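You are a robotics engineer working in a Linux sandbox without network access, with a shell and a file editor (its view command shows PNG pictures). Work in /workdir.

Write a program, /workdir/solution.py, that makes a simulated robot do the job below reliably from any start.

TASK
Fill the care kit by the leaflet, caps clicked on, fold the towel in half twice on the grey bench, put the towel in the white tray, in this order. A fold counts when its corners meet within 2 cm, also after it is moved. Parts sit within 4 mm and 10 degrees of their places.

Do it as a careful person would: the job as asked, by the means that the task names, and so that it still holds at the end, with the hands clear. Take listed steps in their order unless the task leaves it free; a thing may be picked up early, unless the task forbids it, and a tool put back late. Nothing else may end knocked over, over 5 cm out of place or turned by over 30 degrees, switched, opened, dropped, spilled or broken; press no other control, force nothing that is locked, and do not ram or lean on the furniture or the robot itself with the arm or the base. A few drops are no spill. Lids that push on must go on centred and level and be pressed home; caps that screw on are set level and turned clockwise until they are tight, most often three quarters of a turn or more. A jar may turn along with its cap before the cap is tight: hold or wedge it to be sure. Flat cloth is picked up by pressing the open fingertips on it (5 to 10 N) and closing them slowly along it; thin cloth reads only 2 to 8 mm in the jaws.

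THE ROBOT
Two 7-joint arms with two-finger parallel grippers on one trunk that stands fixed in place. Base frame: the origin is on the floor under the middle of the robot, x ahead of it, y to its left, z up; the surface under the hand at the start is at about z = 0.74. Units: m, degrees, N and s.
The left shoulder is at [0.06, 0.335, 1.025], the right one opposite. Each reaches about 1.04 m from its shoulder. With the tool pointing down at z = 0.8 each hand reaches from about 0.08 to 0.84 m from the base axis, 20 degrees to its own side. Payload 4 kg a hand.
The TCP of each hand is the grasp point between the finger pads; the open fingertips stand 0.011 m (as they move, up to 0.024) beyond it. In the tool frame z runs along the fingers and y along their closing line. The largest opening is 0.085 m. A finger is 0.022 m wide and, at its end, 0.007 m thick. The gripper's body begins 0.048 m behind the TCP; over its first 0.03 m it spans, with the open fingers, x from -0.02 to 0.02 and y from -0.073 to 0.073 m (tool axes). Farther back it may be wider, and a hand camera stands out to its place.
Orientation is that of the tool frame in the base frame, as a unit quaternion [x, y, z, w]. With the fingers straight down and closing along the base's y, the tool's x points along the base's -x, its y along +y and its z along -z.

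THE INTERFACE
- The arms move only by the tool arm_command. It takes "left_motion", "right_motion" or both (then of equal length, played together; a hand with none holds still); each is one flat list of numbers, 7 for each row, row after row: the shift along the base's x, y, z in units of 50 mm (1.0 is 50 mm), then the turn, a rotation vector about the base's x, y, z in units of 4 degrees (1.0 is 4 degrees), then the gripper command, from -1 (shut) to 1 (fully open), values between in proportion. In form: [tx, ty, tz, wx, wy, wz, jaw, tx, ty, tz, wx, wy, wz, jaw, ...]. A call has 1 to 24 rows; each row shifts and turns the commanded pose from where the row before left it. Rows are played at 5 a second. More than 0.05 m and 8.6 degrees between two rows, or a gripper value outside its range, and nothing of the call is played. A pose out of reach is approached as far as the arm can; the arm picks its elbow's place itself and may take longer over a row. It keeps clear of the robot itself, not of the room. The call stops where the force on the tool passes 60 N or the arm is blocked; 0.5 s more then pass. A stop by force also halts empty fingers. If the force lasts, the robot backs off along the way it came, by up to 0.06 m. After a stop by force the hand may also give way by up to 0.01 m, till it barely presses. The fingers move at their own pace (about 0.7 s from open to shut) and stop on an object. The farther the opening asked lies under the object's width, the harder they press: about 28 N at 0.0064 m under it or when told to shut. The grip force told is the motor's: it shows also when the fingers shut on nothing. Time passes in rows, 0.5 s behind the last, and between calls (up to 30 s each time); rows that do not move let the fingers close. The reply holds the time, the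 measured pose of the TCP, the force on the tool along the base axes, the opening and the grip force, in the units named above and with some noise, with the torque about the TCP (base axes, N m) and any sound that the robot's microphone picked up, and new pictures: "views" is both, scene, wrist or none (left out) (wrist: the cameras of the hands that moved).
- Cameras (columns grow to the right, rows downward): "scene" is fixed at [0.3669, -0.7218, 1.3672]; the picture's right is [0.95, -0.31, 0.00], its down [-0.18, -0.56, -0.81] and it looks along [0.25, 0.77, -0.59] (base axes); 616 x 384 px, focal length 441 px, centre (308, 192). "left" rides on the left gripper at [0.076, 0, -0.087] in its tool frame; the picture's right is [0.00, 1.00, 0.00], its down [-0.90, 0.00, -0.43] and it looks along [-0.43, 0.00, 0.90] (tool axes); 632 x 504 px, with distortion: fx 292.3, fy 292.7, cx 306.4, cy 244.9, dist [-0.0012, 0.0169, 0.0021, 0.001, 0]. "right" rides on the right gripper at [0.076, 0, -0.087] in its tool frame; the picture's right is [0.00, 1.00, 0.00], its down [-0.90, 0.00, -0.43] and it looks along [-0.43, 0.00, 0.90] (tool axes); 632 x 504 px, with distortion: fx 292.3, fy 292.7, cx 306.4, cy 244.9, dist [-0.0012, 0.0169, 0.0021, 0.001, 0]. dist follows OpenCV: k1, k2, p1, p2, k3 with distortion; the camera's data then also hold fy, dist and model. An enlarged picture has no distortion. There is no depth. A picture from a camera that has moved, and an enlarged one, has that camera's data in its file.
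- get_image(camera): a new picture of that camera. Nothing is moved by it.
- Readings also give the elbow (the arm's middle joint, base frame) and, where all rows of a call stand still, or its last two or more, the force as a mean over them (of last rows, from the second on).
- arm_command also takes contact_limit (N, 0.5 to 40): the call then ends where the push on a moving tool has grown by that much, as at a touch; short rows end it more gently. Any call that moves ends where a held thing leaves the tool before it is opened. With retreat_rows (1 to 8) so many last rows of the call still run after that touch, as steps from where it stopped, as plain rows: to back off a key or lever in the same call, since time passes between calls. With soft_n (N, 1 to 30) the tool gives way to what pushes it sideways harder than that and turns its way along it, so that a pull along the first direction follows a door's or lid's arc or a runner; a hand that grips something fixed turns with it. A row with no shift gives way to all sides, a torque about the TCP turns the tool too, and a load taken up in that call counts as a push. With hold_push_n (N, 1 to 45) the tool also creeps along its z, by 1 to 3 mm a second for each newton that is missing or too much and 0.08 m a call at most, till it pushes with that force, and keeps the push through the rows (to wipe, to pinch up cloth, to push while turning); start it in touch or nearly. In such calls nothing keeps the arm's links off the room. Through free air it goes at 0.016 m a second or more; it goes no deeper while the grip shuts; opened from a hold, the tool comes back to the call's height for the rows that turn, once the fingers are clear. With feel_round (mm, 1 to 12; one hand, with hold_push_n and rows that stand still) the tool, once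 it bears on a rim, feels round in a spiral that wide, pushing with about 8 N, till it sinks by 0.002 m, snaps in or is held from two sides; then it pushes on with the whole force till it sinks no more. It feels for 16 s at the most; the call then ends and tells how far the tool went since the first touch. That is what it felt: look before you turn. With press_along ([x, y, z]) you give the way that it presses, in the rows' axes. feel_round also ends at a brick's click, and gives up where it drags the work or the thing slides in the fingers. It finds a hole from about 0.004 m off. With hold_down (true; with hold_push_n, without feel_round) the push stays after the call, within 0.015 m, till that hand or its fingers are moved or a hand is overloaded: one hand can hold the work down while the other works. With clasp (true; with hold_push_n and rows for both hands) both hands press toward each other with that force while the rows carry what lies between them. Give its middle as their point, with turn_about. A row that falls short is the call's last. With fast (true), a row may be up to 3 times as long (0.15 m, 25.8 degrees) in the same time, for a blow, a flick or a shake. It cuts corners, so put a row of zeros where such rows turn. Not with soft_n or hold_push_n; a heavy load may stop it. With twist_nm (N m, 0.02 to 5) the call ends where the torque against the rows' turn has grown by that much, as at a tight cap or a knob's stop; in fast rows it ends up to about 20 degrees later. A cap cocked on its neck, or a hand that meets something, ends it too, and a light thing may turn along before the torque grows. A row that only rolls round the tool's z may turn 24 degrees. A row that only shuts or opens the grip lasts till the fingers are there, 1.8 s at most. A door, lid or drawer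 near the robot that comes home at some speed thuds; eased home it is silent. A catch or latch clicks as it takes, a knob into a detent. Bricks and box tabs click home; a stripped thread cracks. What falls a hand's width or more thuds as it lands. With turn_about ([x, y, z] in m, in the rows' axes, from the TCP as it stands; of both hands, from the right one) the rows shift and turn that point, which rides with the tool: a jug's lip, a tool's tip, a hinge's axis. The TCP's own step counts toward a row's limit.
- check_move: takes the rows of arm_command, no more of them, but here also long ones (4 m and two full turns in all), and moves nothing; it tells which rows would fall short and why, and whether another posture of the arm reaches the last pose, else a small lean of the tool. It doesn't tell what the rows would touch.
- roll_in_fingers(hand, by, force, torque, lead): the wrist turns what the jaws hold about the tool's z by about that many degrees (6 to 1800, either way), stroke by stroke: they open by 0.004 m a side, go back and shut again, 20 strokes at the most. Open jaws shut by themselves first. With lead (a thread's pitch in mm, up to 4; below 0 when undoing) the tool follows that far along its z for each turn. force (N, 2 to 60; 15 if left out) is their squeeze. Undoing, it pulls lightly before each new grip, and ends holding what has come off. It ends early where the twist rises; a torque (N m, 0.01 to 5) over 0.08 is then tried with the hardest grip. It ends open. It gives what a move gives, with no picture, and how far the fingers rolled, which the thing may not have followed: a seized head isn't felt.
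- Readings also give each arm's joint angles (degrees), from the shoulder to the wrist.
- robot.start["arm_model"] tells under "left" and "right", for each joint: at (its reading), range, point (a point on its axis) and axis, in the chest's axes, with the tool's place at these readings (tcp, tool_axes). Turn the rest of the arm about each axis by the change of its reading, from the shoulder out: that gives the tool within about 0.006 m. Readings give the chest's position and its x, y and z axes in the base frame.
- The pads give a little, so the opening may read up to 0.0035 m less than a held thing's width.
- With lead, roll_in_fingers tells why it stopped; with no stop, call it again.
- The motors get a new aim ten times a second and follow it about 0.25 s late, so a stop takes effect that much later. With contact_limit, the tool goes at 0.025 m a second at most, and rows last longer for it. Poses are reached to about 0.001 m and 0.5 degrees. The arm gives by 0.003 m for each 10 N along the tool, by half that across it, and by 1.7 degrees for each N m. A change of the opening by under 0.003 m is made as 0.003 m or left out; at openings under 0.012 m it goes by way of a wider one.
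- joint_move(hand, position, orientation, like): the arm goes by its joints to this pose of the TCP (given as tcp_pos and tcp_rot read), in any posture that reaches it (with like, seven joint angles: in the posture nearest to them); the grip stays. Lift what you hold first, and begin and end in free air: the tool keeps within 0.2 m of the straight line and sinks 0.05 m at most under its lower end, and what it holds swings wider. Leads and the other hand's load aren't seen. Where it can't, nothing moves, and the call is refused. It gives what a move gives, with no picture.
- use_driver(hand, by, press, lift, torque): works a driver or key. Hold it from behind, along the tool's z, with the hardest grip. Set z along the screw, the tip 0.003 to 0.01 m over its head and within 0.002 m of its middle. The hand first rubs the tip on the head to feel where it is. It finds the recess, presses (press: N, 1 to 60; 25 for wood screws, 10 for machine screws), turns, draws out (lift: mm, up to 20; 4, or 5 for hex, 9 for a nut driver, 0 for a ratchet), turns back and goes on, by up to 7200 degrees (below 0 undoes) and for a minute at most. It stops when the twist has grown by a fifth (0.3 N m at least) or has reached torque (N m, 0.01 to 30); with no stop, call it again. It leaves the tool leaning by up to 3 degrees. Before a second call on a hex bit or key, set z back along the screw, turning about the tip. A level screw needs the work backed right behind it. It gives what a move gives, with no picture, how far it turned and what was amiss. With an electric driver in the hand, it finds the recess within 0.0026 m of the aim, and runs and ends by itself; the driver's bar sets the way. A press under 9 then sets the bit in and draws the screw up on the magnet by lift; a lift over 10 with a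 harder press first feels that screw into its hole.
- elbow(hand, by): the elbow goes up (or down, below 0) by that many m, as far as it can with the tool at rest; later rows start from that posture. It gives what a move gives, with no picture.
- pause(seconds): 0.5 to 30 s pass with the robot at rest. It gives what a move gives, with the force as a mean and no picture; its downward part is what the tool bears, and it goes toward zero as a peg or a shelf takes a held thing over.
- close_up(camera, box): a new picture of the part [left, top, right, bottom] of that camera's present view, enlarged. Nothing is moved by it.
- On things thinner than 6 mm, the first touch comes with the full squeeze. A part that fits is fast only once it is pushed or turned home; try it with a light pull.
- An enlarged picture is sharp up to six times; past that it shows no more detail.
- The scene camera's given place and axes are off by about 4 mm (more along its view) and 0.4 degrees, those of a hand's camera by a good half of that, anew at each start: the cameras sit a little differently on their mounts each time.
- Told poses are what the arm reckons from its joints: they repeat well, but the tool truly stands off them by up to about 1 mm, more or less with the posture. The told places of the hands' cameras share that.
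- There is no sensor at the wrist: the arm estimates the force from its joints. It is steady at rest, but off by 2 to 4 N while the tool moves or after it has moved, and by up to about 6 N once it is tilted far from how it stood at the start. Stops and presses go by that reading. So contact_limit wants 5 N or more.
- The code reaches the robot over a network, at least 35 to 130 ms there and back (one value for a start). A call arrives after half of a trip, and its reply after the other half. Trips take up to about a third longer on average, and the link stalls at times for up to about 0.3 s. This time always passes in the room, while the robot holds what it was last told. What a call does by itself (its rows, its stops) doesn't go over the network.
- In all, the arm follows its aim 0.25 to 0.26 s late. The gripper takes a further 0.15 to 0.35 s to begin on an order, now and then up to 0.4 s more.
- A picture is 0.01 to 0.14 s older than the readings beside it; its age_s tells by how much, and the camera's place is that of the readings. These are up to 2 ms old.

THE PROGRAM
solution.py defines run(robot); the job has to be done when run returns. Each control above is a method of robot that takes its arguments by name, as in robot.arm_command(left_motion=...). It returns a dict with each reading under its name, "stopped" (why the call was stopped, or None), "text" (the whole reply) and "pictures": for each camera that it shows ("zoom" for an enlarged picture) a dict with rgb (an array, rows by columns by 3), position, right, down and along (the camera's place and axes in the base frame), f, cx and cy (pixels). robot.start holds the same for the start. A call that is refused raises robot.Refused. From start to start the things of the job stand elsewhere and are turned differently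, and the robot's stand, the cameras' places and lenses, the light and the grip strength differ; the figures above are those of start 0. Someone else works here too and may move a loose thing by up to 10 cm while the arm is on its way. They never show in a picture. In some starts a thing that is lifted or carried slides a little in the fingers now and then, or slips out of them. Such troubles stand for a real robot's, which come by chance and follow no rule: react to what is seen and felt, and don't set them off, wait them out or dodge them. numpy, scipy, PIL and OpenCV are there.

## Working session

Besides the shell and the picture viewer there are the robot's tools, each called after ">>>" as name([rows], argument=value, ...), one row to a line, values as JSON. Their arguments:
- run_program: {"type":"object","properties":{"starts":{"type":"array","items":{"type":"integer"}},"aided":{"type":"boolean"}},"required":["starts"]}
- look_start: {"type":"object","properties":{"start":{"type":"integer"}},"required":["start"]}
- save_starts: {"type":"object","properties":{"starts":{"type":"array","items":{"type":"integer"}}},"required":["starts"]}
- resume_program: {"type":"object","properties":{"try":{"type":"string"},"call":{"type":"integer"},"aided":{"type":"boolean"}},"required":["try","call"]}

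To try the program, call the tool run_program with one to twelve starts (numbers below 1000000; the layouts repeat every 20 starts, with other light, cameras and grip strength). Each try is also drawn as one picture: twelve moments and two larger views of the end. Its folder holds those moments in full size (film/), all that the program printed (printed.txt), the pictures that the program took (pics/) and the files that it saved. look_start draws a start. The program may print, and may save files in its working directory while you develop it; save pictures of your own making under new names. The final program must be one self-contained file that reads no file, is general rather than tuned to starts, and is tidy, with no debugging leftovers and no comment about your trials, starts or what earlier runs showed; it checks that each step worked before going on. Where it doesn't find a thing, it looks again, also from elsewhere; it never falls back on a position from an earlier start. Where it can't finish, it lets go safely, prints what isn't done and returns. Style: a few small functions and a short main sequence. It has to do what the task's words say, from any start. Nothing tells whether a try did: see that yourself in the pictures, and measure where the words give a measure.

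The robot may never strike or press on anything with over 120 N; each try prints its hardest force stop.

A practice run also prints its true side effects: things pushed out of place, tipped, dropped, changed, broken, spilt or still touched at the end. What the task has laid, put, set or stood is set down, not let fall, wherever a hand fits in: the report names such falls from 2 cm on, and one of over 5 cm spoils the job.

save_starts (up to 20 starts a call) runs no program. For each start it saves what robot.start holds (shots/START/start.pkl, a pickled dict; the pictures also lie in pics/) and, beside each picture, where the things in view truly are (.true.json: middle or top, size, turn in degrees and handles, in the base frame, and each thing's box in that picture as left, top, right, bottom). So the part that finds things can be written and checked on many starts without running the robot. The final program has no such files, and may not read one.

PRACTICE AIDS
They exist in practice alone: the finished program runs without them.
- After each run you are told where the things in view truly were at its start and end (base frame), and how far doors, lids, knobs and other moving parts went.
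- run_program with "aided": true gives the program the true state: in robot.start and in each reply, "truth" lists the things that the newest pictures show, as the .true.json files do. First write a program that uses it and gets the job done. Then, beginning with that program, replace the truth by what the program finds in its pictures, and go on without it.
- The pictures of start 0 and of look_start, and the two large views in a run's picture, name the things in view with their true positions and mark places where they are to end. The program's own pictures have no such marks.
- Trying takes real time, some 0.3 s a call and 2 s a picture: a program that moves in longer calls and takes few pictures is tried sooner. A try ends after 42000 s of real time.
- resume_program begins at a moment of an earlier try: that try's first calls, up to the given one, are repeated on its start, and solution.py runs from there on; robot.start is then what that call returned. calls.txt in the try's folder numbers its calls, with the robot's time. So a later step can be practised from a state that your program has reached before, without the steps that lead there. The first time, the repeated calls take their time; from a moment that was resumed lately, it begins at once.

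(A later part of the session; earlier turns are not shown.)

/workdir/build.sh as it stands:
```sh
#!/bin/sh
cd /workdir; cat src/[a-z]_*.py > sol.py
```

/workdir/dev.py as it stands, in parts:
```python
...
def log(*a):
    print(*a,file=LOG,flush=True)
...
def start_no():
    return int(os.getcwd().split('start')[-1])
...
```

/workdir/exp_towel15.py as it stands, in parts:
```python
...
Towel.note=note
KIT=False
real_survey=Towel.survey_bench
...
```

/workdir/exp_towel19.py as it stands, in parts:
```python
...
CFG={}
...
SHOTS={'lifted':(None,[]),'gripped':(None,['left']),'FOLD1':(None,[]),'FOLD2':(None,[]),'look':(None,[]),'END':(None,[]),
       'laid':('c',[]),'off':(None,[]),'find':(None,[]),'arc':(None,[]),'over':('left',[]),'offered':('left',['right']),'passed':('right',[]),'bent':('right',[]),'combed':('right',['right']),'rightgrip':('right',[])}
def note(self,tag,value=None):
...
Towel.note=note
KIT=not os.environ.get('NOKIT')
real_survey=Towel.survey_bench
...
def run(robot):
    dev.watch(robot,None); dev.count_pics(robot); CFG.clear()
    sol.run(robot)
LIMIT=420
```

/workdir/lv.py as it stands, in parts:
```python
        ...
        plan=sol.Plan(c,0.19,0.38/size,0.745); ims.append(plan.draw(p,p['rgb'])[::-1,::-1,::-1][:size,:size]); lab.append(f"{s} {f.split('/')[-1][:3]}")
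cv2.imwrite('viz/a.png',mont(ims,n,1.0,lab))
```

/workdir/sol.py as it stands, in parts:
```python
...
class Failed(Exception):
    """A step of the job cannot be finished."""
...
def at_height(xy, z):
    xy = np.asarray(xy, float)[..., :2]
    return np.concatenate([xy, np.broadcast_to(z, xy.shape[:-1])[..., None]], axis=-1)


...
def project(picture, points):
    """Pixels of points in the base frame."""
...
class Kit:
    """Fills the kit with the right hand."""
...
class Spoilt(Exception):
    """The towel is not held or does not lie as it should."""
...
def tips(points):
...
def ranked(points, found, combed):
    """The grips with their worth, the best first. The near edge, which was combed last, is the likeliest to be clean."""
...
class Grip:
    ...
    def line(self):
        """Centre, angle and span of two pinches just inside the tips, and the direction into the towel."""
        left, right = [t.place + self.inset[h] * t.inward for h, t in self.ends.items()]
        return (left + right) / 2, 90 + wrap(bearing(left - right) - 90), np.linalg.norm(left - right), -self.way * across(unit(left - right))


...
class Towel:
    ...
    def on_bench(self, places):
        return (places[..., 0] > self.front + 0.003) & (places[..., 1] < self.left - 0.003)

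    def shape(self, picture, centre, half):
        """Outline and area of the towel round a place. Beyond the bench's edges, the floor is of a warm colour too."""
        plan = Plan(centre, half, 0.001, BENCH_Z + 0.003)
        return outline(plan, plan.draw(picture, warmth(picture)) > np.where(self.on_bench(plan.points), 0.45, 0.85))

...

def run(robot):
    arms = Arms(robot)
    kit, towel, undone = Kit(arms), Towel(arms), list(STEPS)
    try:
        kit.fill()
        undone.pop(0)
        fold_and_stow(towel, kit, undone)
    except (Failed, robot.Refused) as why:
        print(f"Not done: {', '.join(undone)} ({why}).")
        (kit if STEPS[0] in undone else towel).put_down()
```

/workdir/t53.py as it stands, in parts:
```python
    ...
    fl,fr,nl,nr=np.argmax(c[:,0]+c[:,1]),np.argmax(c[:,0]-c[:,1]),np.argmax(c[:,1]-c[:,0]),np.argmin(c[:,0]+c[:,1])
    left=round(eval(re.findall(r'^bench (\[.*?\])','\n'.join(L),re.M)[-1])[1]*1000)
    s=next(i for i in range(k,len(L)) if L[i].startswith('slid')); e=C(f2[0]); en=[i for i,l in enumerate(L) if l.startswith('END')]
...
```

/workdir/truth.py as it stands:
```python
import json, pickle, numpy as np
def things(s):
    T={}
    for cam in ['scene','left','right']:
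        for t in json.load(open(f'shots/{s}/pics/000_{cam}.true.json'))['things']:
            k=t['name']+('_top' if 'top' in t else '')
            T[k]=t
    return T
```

```bash
cd /workdir; python3 - <<'E'
s=open('exp_towel19.py').read()
s=s.replace("KIT=not os.environ.get('NOKIT')","KIT=False")
s=s.replace("'laid':('c',[]),","'laid':('c',[]),'pat':('left',[]),")
s=s.replace('''def run(robot):''','''def stop(self): raise Failed('dev stop')
if not os.environ.get('SMOKE'): Kit.locate_tray=stop
def once(key):
    if CFG.get('mode')==key and not CFG.get('done'): return True
real_near,real_tip,real_left,real_edge,real_outer=sol.near_corners,Towel.hanging_tip,Towel.take_left,Towel.take_edge,sol.outermost
def near(points,found):
    r=real_near(points,found)
    if r and once('P'): CFG['done']=True; dev.log('PROVOKED P'); return None
    return r
def edge(self,*a):
    CFG['F']=CFG.get('F',0)+1
    try: return real_edge(self,*a)
    except Spoilt: CFG['done']=CFG.get('done') or CFG.get('armed'); raise
def tip(self,views,place):
    if once(f"R{CFG['F']}"): CFG['armed']=True; dev.log('PROVOKED R'); return None
    return real_tip(self,views,place)
def left(self,place,grip):
    if once(f"L{CFG['F']}"): CFG['armed']=True; dev.log('PROVOKED L'); raise Spoilt('provoked')
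    return real_left(self,place,grip)
def outer(points,corner,reach):
    p,g=real_outer(points,corner,reach)
    if reach<0.05 and once('B'): CFG['done']=True; dev.log('PROVOKED B'); return p,0.02
    return p,g
sol.near_corners,Towel.hanging_tip,Towel.take_left,Towel.take_edge,sol.outermost=near,tip,left,edge,outer
MODES=['P','R1','L1','R2','L2','B']
def run(robot):''')
s=s.replace("CFG.clear()\n","CFG.clear()\n    if not os.environ.get('SMOKE'): CFG['mode']=MODES[dev.start_no()%6]; dev.log('MODE',CFG['mode'])\n")
s=s.replace("LIMIT=420","LIMIT=450")
open('exp_towel20.py','w').write(s)
E
./build.sh; python3 smoke_towel.py exp_towel20 0 11 15 7 18 2>&1 | cut -c1-900; grep -n "def start_no" -A4 dev.py
cat > t54.py <<'E'
"""recovery grips on stored look pictures"""
import sys,glob,pickle,numpy as np,cv2,re
import sol; from sol import *
sol.print=lambda *a,**k:None
tiles=[]
for a in sys.argv[1:]:
    r,s,n=a.split('_'); d=pickle.load(open(f'runs/{r}_start{s}/snap_{n}_look.pkl','rb')); p=d['wide']['left']
    b=eval(re.findall(r'^bench (\[.*?\])',open(f'runs/{r}_start{s}/log.txt').read(),re.M)[-1])
    t=Towel(None); t.front,t.left=b[:2]; pts,area=t.shape(p,d['corners'].mean(axis=0)[:2],0.35)
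    o=ranked(pts,[k for k in tips(pts) if t.on_bench(k.place)],True,X); im=p['rgb'][:,:,::-1].copy()
    for k,(w,g) in list(enumerate(o[:2]))[::-1]:
        e=[tuple(project(p,at_height(q.place+0.026*q.inward,0.74)).astype(int).tolist()) for q in g.ends.values()]
        cv2.line(im,*e,[(255,0,0),(0,200,0)][k],2); cv2.circle(im,e[0],5,(255,255,255),-1); cv2.putText(im,f'{w:.2f}',(5,40+20*k),0,0.6,[(255,0,0),(0,200,0)][k],2)
    cv2.putText(im,a,(5,18),0,0.6,(255,255,255),2); tiles.append(cv2.resize(im[:400,60:560],(400,320),interpolation=cv2.INTER_AREA))
while len(tiles)%4: tiles.append(tiles[0]*0)
cv2.imwrite('viz/a.png',np.vstack([np.hstack(tiles[i:i+4]) for i in range(0,len(tiles),4)]))
E
ls runs/070_start326/snap*look* runs/061_start275/snap*look* | xargs -n1 basename | tr '\n' ' '; python3 t54.py 077_341_02 077_341_05 077_341_07 077_341_09 077_336_02 077_336_04 077_336_06 077_336_10 061_263_20 070_326_12 077_343_02 077_343_00
```

```text
0 141 296 {} GAPS {'tip': 0.028, 'rightgrip': 0.021, 'offered': 0.011, 'combed': 0.011, 'right off': 0.011, 'both': 0.014} LOW {'look area 0.0471l': -0.004, 'look area 0.0471r': -0.004, 'pressedl': -0.008, 'pressedr': -0.007, 'shutl': -0.002, 'shutr': -0.002, 'findl': -0.006, 'drawnl': 0.001, 'drawnr': 0.001, 'pattedl': -0.002} ['END']
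11 142 298 {} GAPS {'tip': 0.028, 'rightgrip': 0.021, 'offered': 0.011, 'combed': 0.011, 'right off': 0.011, 'both': 0.014} LOW {'look area 0.0471l': -0.004, 'look area 0.0471r': -0.004, 'pressedl': -0.008, 'pressedr': -0.007, 'shutl': -0.002, 'shutr': -0.002, 'findl': -0.006, 'drawnl': 0.001, 'drawnr': 0.001, 'pattedl': -0.002} ['END']
15 142 300 {} GAPS {'tip': 0.028, 'rightgrip': 0.021, 'offered': 0.011, 'combed': 0.011, 'right off': 0.011, 'both': 0.014} LOW {'look area 0.0473l': -0.004, 'look area 0.0473r': -0.004, 'pressedl': -0.007, 'pressedr': -0.007, 'shutl': -0.001, 'shutr': -0.001, 'findl': -0.006, 'drawnl': 0.001, 'drawnr': 0.001, 'pattedl': -0.002} ['END']
7 142 298 {} GAPS {'tip': 0.028, 'rightgrip': 0.021, 'offered': 0.011, 'combed': 0.011, 'right off': 0.011, 'both': 0.014} LOW {'look area 0.0471l': -0.004, 'look area 0.0471r': -0.004, 'pressedl': -0.007, 'pressedr': -0.007, 'shutl': -0.001, 'shutr': -0.001, 'findl': -0.006, 'drawnl': 0.001, 'drawnr': 0.001, 'pattedl': -0.002} ['END']
18 142 299 {} GAPS {'tip': 0.028, 'rightgrip': 0.021, 'offered': 0.011, 'combed': 0.011, 'right off': 0.011, 'both': 0.014} LOW {'look area 0.0471l': -0.004, 'look area 0.0471r': -0.004, 'pressedl': -0.008, 'pressedr': -0.007, 'shutl': -0.002, 'shutr': -0.002, 'findl': -0.006, 'drawnl': 0.001, 'drawnr': 0.001, 'pattedl': -0.002} ['END']
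16:def start_no():
17-    return int(os.getcwd().split('start')[-1])
18-BENCH={0:(.748,-.236),1:(.648,-.286),2:(.698,-.336),3:(.748,-.336),4:(.698,-.286),5:(.598,-.336),6:(.748,-.186),7:(.798,-.386),8:(.598,-.336),9:(.748,-.236),10:(.598,-.386),11:(.598,-.386),12:(.598,-.336),13:(.698,-.336),14:(.698,-.286),15:(.648,-.336),16:(.748,-.336),17:(.748,-.236),18:(.648,-.186),19:(.648,-.286)}
19-def install(sol):
20-    sol.print=log
snap_00_look.pkl snap_02_look.pkl snap_05_look.pkl snap_07_look.pkl snap_15_look.pkl snap_17_look.pkl snap_19_look.pkl snap_27_look.pkl snap_00_look.pkl snap_02_look.pkl snap_12_look.pkl snap_14_look.pkl snap_22_look.pkl 
```

View /workdir/viz/a.png

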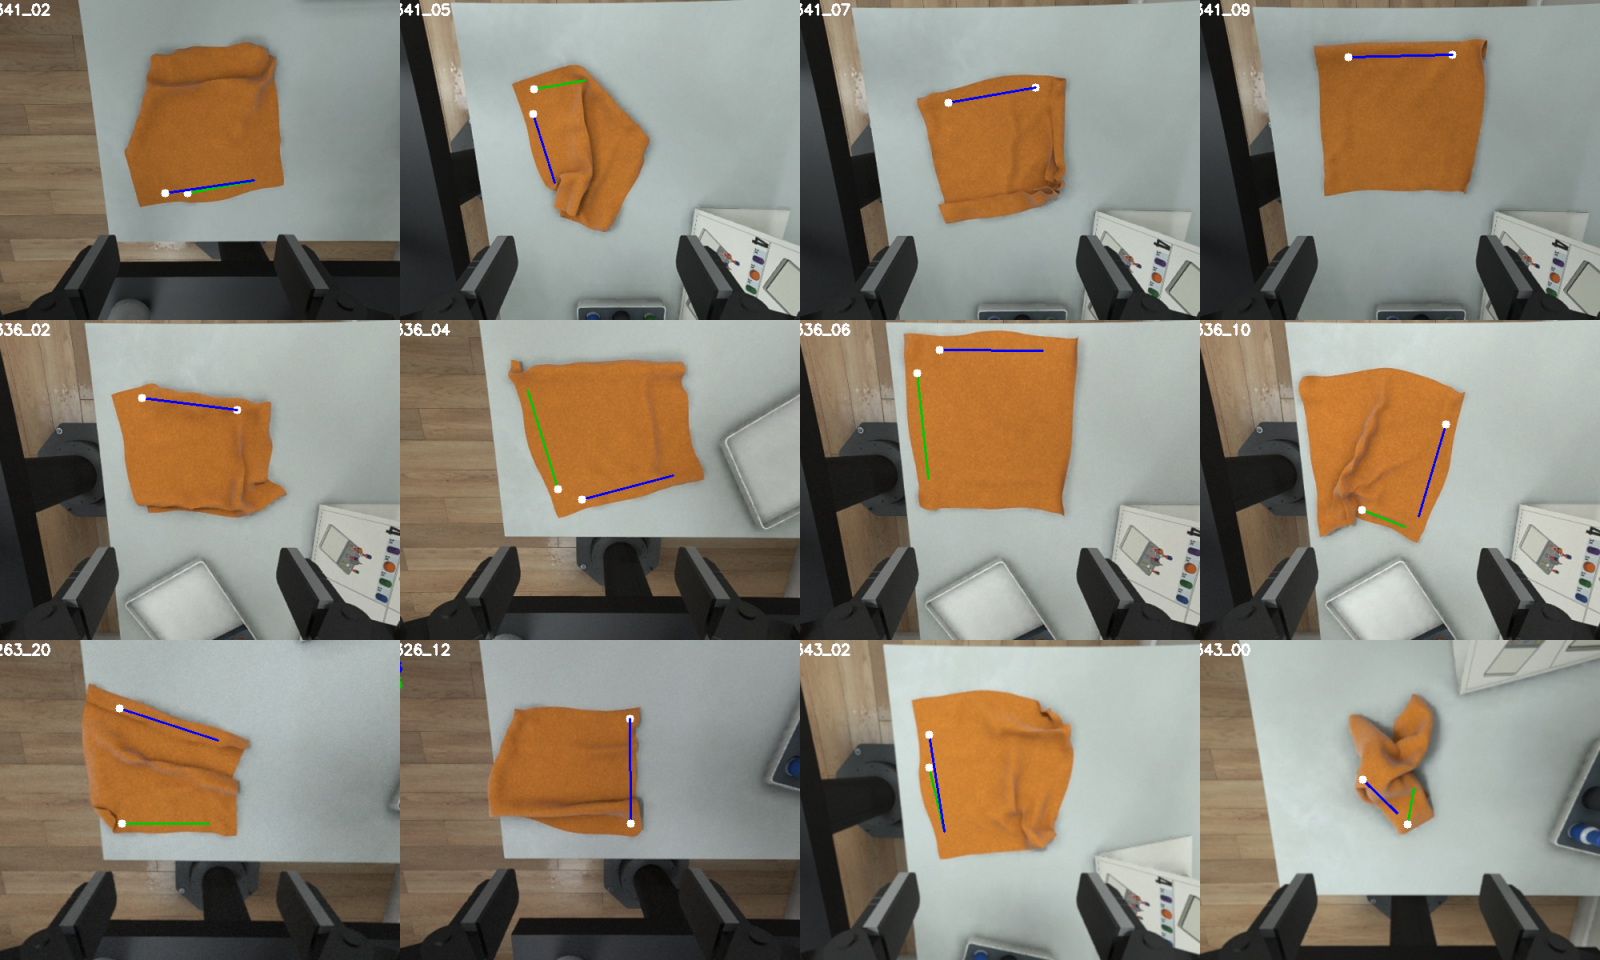

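```bash
cd /workdir; wc -l src/*.py; cat exp_towel20.py; cat freeze.sh
```

```text
  386 src/a_base.py
  510 src/b_kit.py
  304 src/c_towel.py
  610 src/d_fold.py
   34 src/e_main.py
 1844 total
import sys; sys.path.insert(0,'/workdir')
import os, sol, dev, json, pickle, glob, copy
from sol import *
dev.install(sol)
CFG={}
def corners(self):
    t=dev.truth(self.arms.reply,'towel') or dev.PICS.get('truth')
    return np.array(t['own_corners'])
def nearest(self,p):
    c=corners(self); return c[np.linalg.norm(c-p,axis=1).argmin()]
def in_tool(p,c): return rotation(p).inv().apply(c-fingertip(p))
mm=lambda v:(np.asarray(v)*1000).round().astype(int).tolist()
# tag: (hand whose fingertips the scene camera enlarges or 'c' for the corners, hand cameras to take)
SHOTS={'lifted':(None,[]),'gripped':(None,['left']),'FOLD1':(None,[]),'FOLD2':(None,[]),'look':(None,[]),'END':(None,[]),
       'laid':('c',[]),'pat':('left',[]),'off':(None,[]),'find':(None,[]),'arc':(None,[]),'over':('left',[]),'offered':('left',['right']),'passed':('right',[]),'bent':('right',[]),'combed':('right',['right']),'rightgrip':('right',[])}
def note(self,tag,value=None):
    arms=self.arms; c=corners(self); arms.mount['scene']=np.zeros(6); CFG['towel']=self
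    if tag=='tip': return dev.log('   tip err',mm(value-nearest(self,value)))
    if tag.endswith(' off'):
        p=arms.pose[tag.split()[0]]; d=np.linalg.norm(c-fingertip(p),axis=1)
        return dev.log('   ',tag,[mm(in_tool(p,k)) for k in c[d<max(0.1,d.min()+1e-6)]],'w',round(arms.width(tag.split()[0])*1000,1))
    if tag=='near':
        b=c[np.argsort(c[:,2])[:2]]; b=b[np.argsort(-b[:,1])]
        return dev.log('   near err',[(mm(value[h][0]-b[k,:2]),'z',mm(b[k,2]-0.74),'gap',mm(value[h][1])) for k,h in enumerate(HANDS)],mm(np.linalg.norm(value['left'][0]-value['right'][0])))
    if tag=='stack':
        return dev.log('   stack err',[mm(value-k[:2]) for k in c[np.argsort(c[:,1])[:2]]])
    dev.note(self,tag); tag=tag.split()[0]
    if tag=='look':
        CFG.setdefault('t0',arms.reply['t'])
        if arms.reply['t']-CFG['t0']>LIMIT: raise Failed('dev time limit')
    if tag not in SHOTS: return
    who,cams=SHOTS[tag]; pics={h:p for h,p in (arms.reply.get('pictures') or {}).items() if h in HANDS}; zoom={}
    if who:
        point=c.mean(axis=0) if who=='c' else fingertip(arms.pose[who])-0.04*UP
        zoom['scene']=arms.close_up('scene',arms.robot.start['pictures']['scene'],point,0.16)
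    if tag in('FOLD2','END'):
        h='left' if tag=='FOLD2' else 'right'; zoom[h]=arms.close_up(h,arms.seen(h),c.mean(axis=0),0.05)
        zoom['scene']=arms.close_up('scene',arms.robot.start['pictures']['scene'],c.mean(axis=0),0.16)
    for h in cams:
        if h not in pics: pics[h]=arms.robot.get_image(camera=h)['pictures'][h]
    n=len(glob.glob('snap_*.pkl'))
    pickle.dump(dict(tag=tag,t=arms.reply['t'],wide={h:remounted(p,arms.mount[h]) for h,p in pics.items()},zoom=zoom,corners=c,pose={h:p.copy() for h,p in arms.pose.items()}),open(f'snap_{n:02d}_{tag}.pkl','wb'))
Towel.note=note
KIT=False
real_survey=Towel.survey_bench
def survey(self):
    CFG['towel']=self; dev.log('KIT done',self.arms.reply['t']); real_survey(self)
Towel.survey_bench=survey
if not KIT:
    Kit.fill=lambda self:None
    Kit.locate_tray=lambda self:np.array([CFG['towel'].front+0.24,CFG['towel'].left-0.23,0.0])
real_check=Towel.check_stowed
def check(self,tray):
    try: real_check(self,tray)
    finally: dev.log('in tray',mm(to_frame(tray,corners(self))-POCKET))
Towel.check_stowed=check
def stop(self): raise Failed('dev stop')
if not os.environ.get('SMOKE'): Kit.locate_tray=stop
def once(key):
    if CFG.get('mode')==key and not CFG.get('done'): return True
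real_near,real_tip,real_left,real_edge,real_outer=sol.near_corners,Towel.hanging_tip,Towel.take_left,Towel.take_edge,sol.outermost
def near(points,found):
    r=real_near(points,found)
    if r and once('P'): CFG['done']=True; dev.log('PROVOKED P'); return None
    return r
def edge(self,*a):
    CFG['F']=CFG.get('F',0)+1
    try: return real_edge(self,*a)
    except Spoilt: CFG['done']=CFG.get('done') or CFG.get('armed'); raise
def tip(self,views,place):
    if once(f"R{CFG['F']}"): CFG['armed']=True; dev.log('PROVOKED R'); return None
    return real_tip(self,views,place)
def left(self,place,grip):
    if once(f"L{CFG['F']}"): CFG['armed']=True; dev.log('PROVOKED L'); raise Spoilt('provoked')
    return real_left(self,place,grip)
def outer(points,corner,reach):
    p,g=real_outer(points,corner,reach)
    if reach<0.05 and once('B'): CFG['done']=True; dev.log('PROVOKED B'); return p,0.02
    return p,g
sol.near_corners,Towel.hanging_tip,Towel.take_left,Towel.take_edge,sol.outermost=near,tip,left,edge,outer
MODES=['P','R1','L1','R2','L2','B']
def run(robot):
    dev.watch(robot,None); dev.count_pics(robot); CFG.clear()
    if not os.environ.get('SMOKE'): CFG['mode']=MODES[dev.start_no()%6]; dev.log('MODE',CFG['mode'])
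    sol.run(robot)
LIMIT=450
#!/bin/sh
# freeze.sh DRIVER RUN: solution.py = the dev driver on a frozen copy of the source
cd /workdir; ./build.sh; cp sol.py sol_$2.py; rm -rf src_$2; cp -r src src_$2
sed -e "s/^import os, sol,/import os, sol_$2 as sol,/" -e "s/^from sol import/from sol_$2 import/" $1.py > solution.py; head -3 solution.py
```

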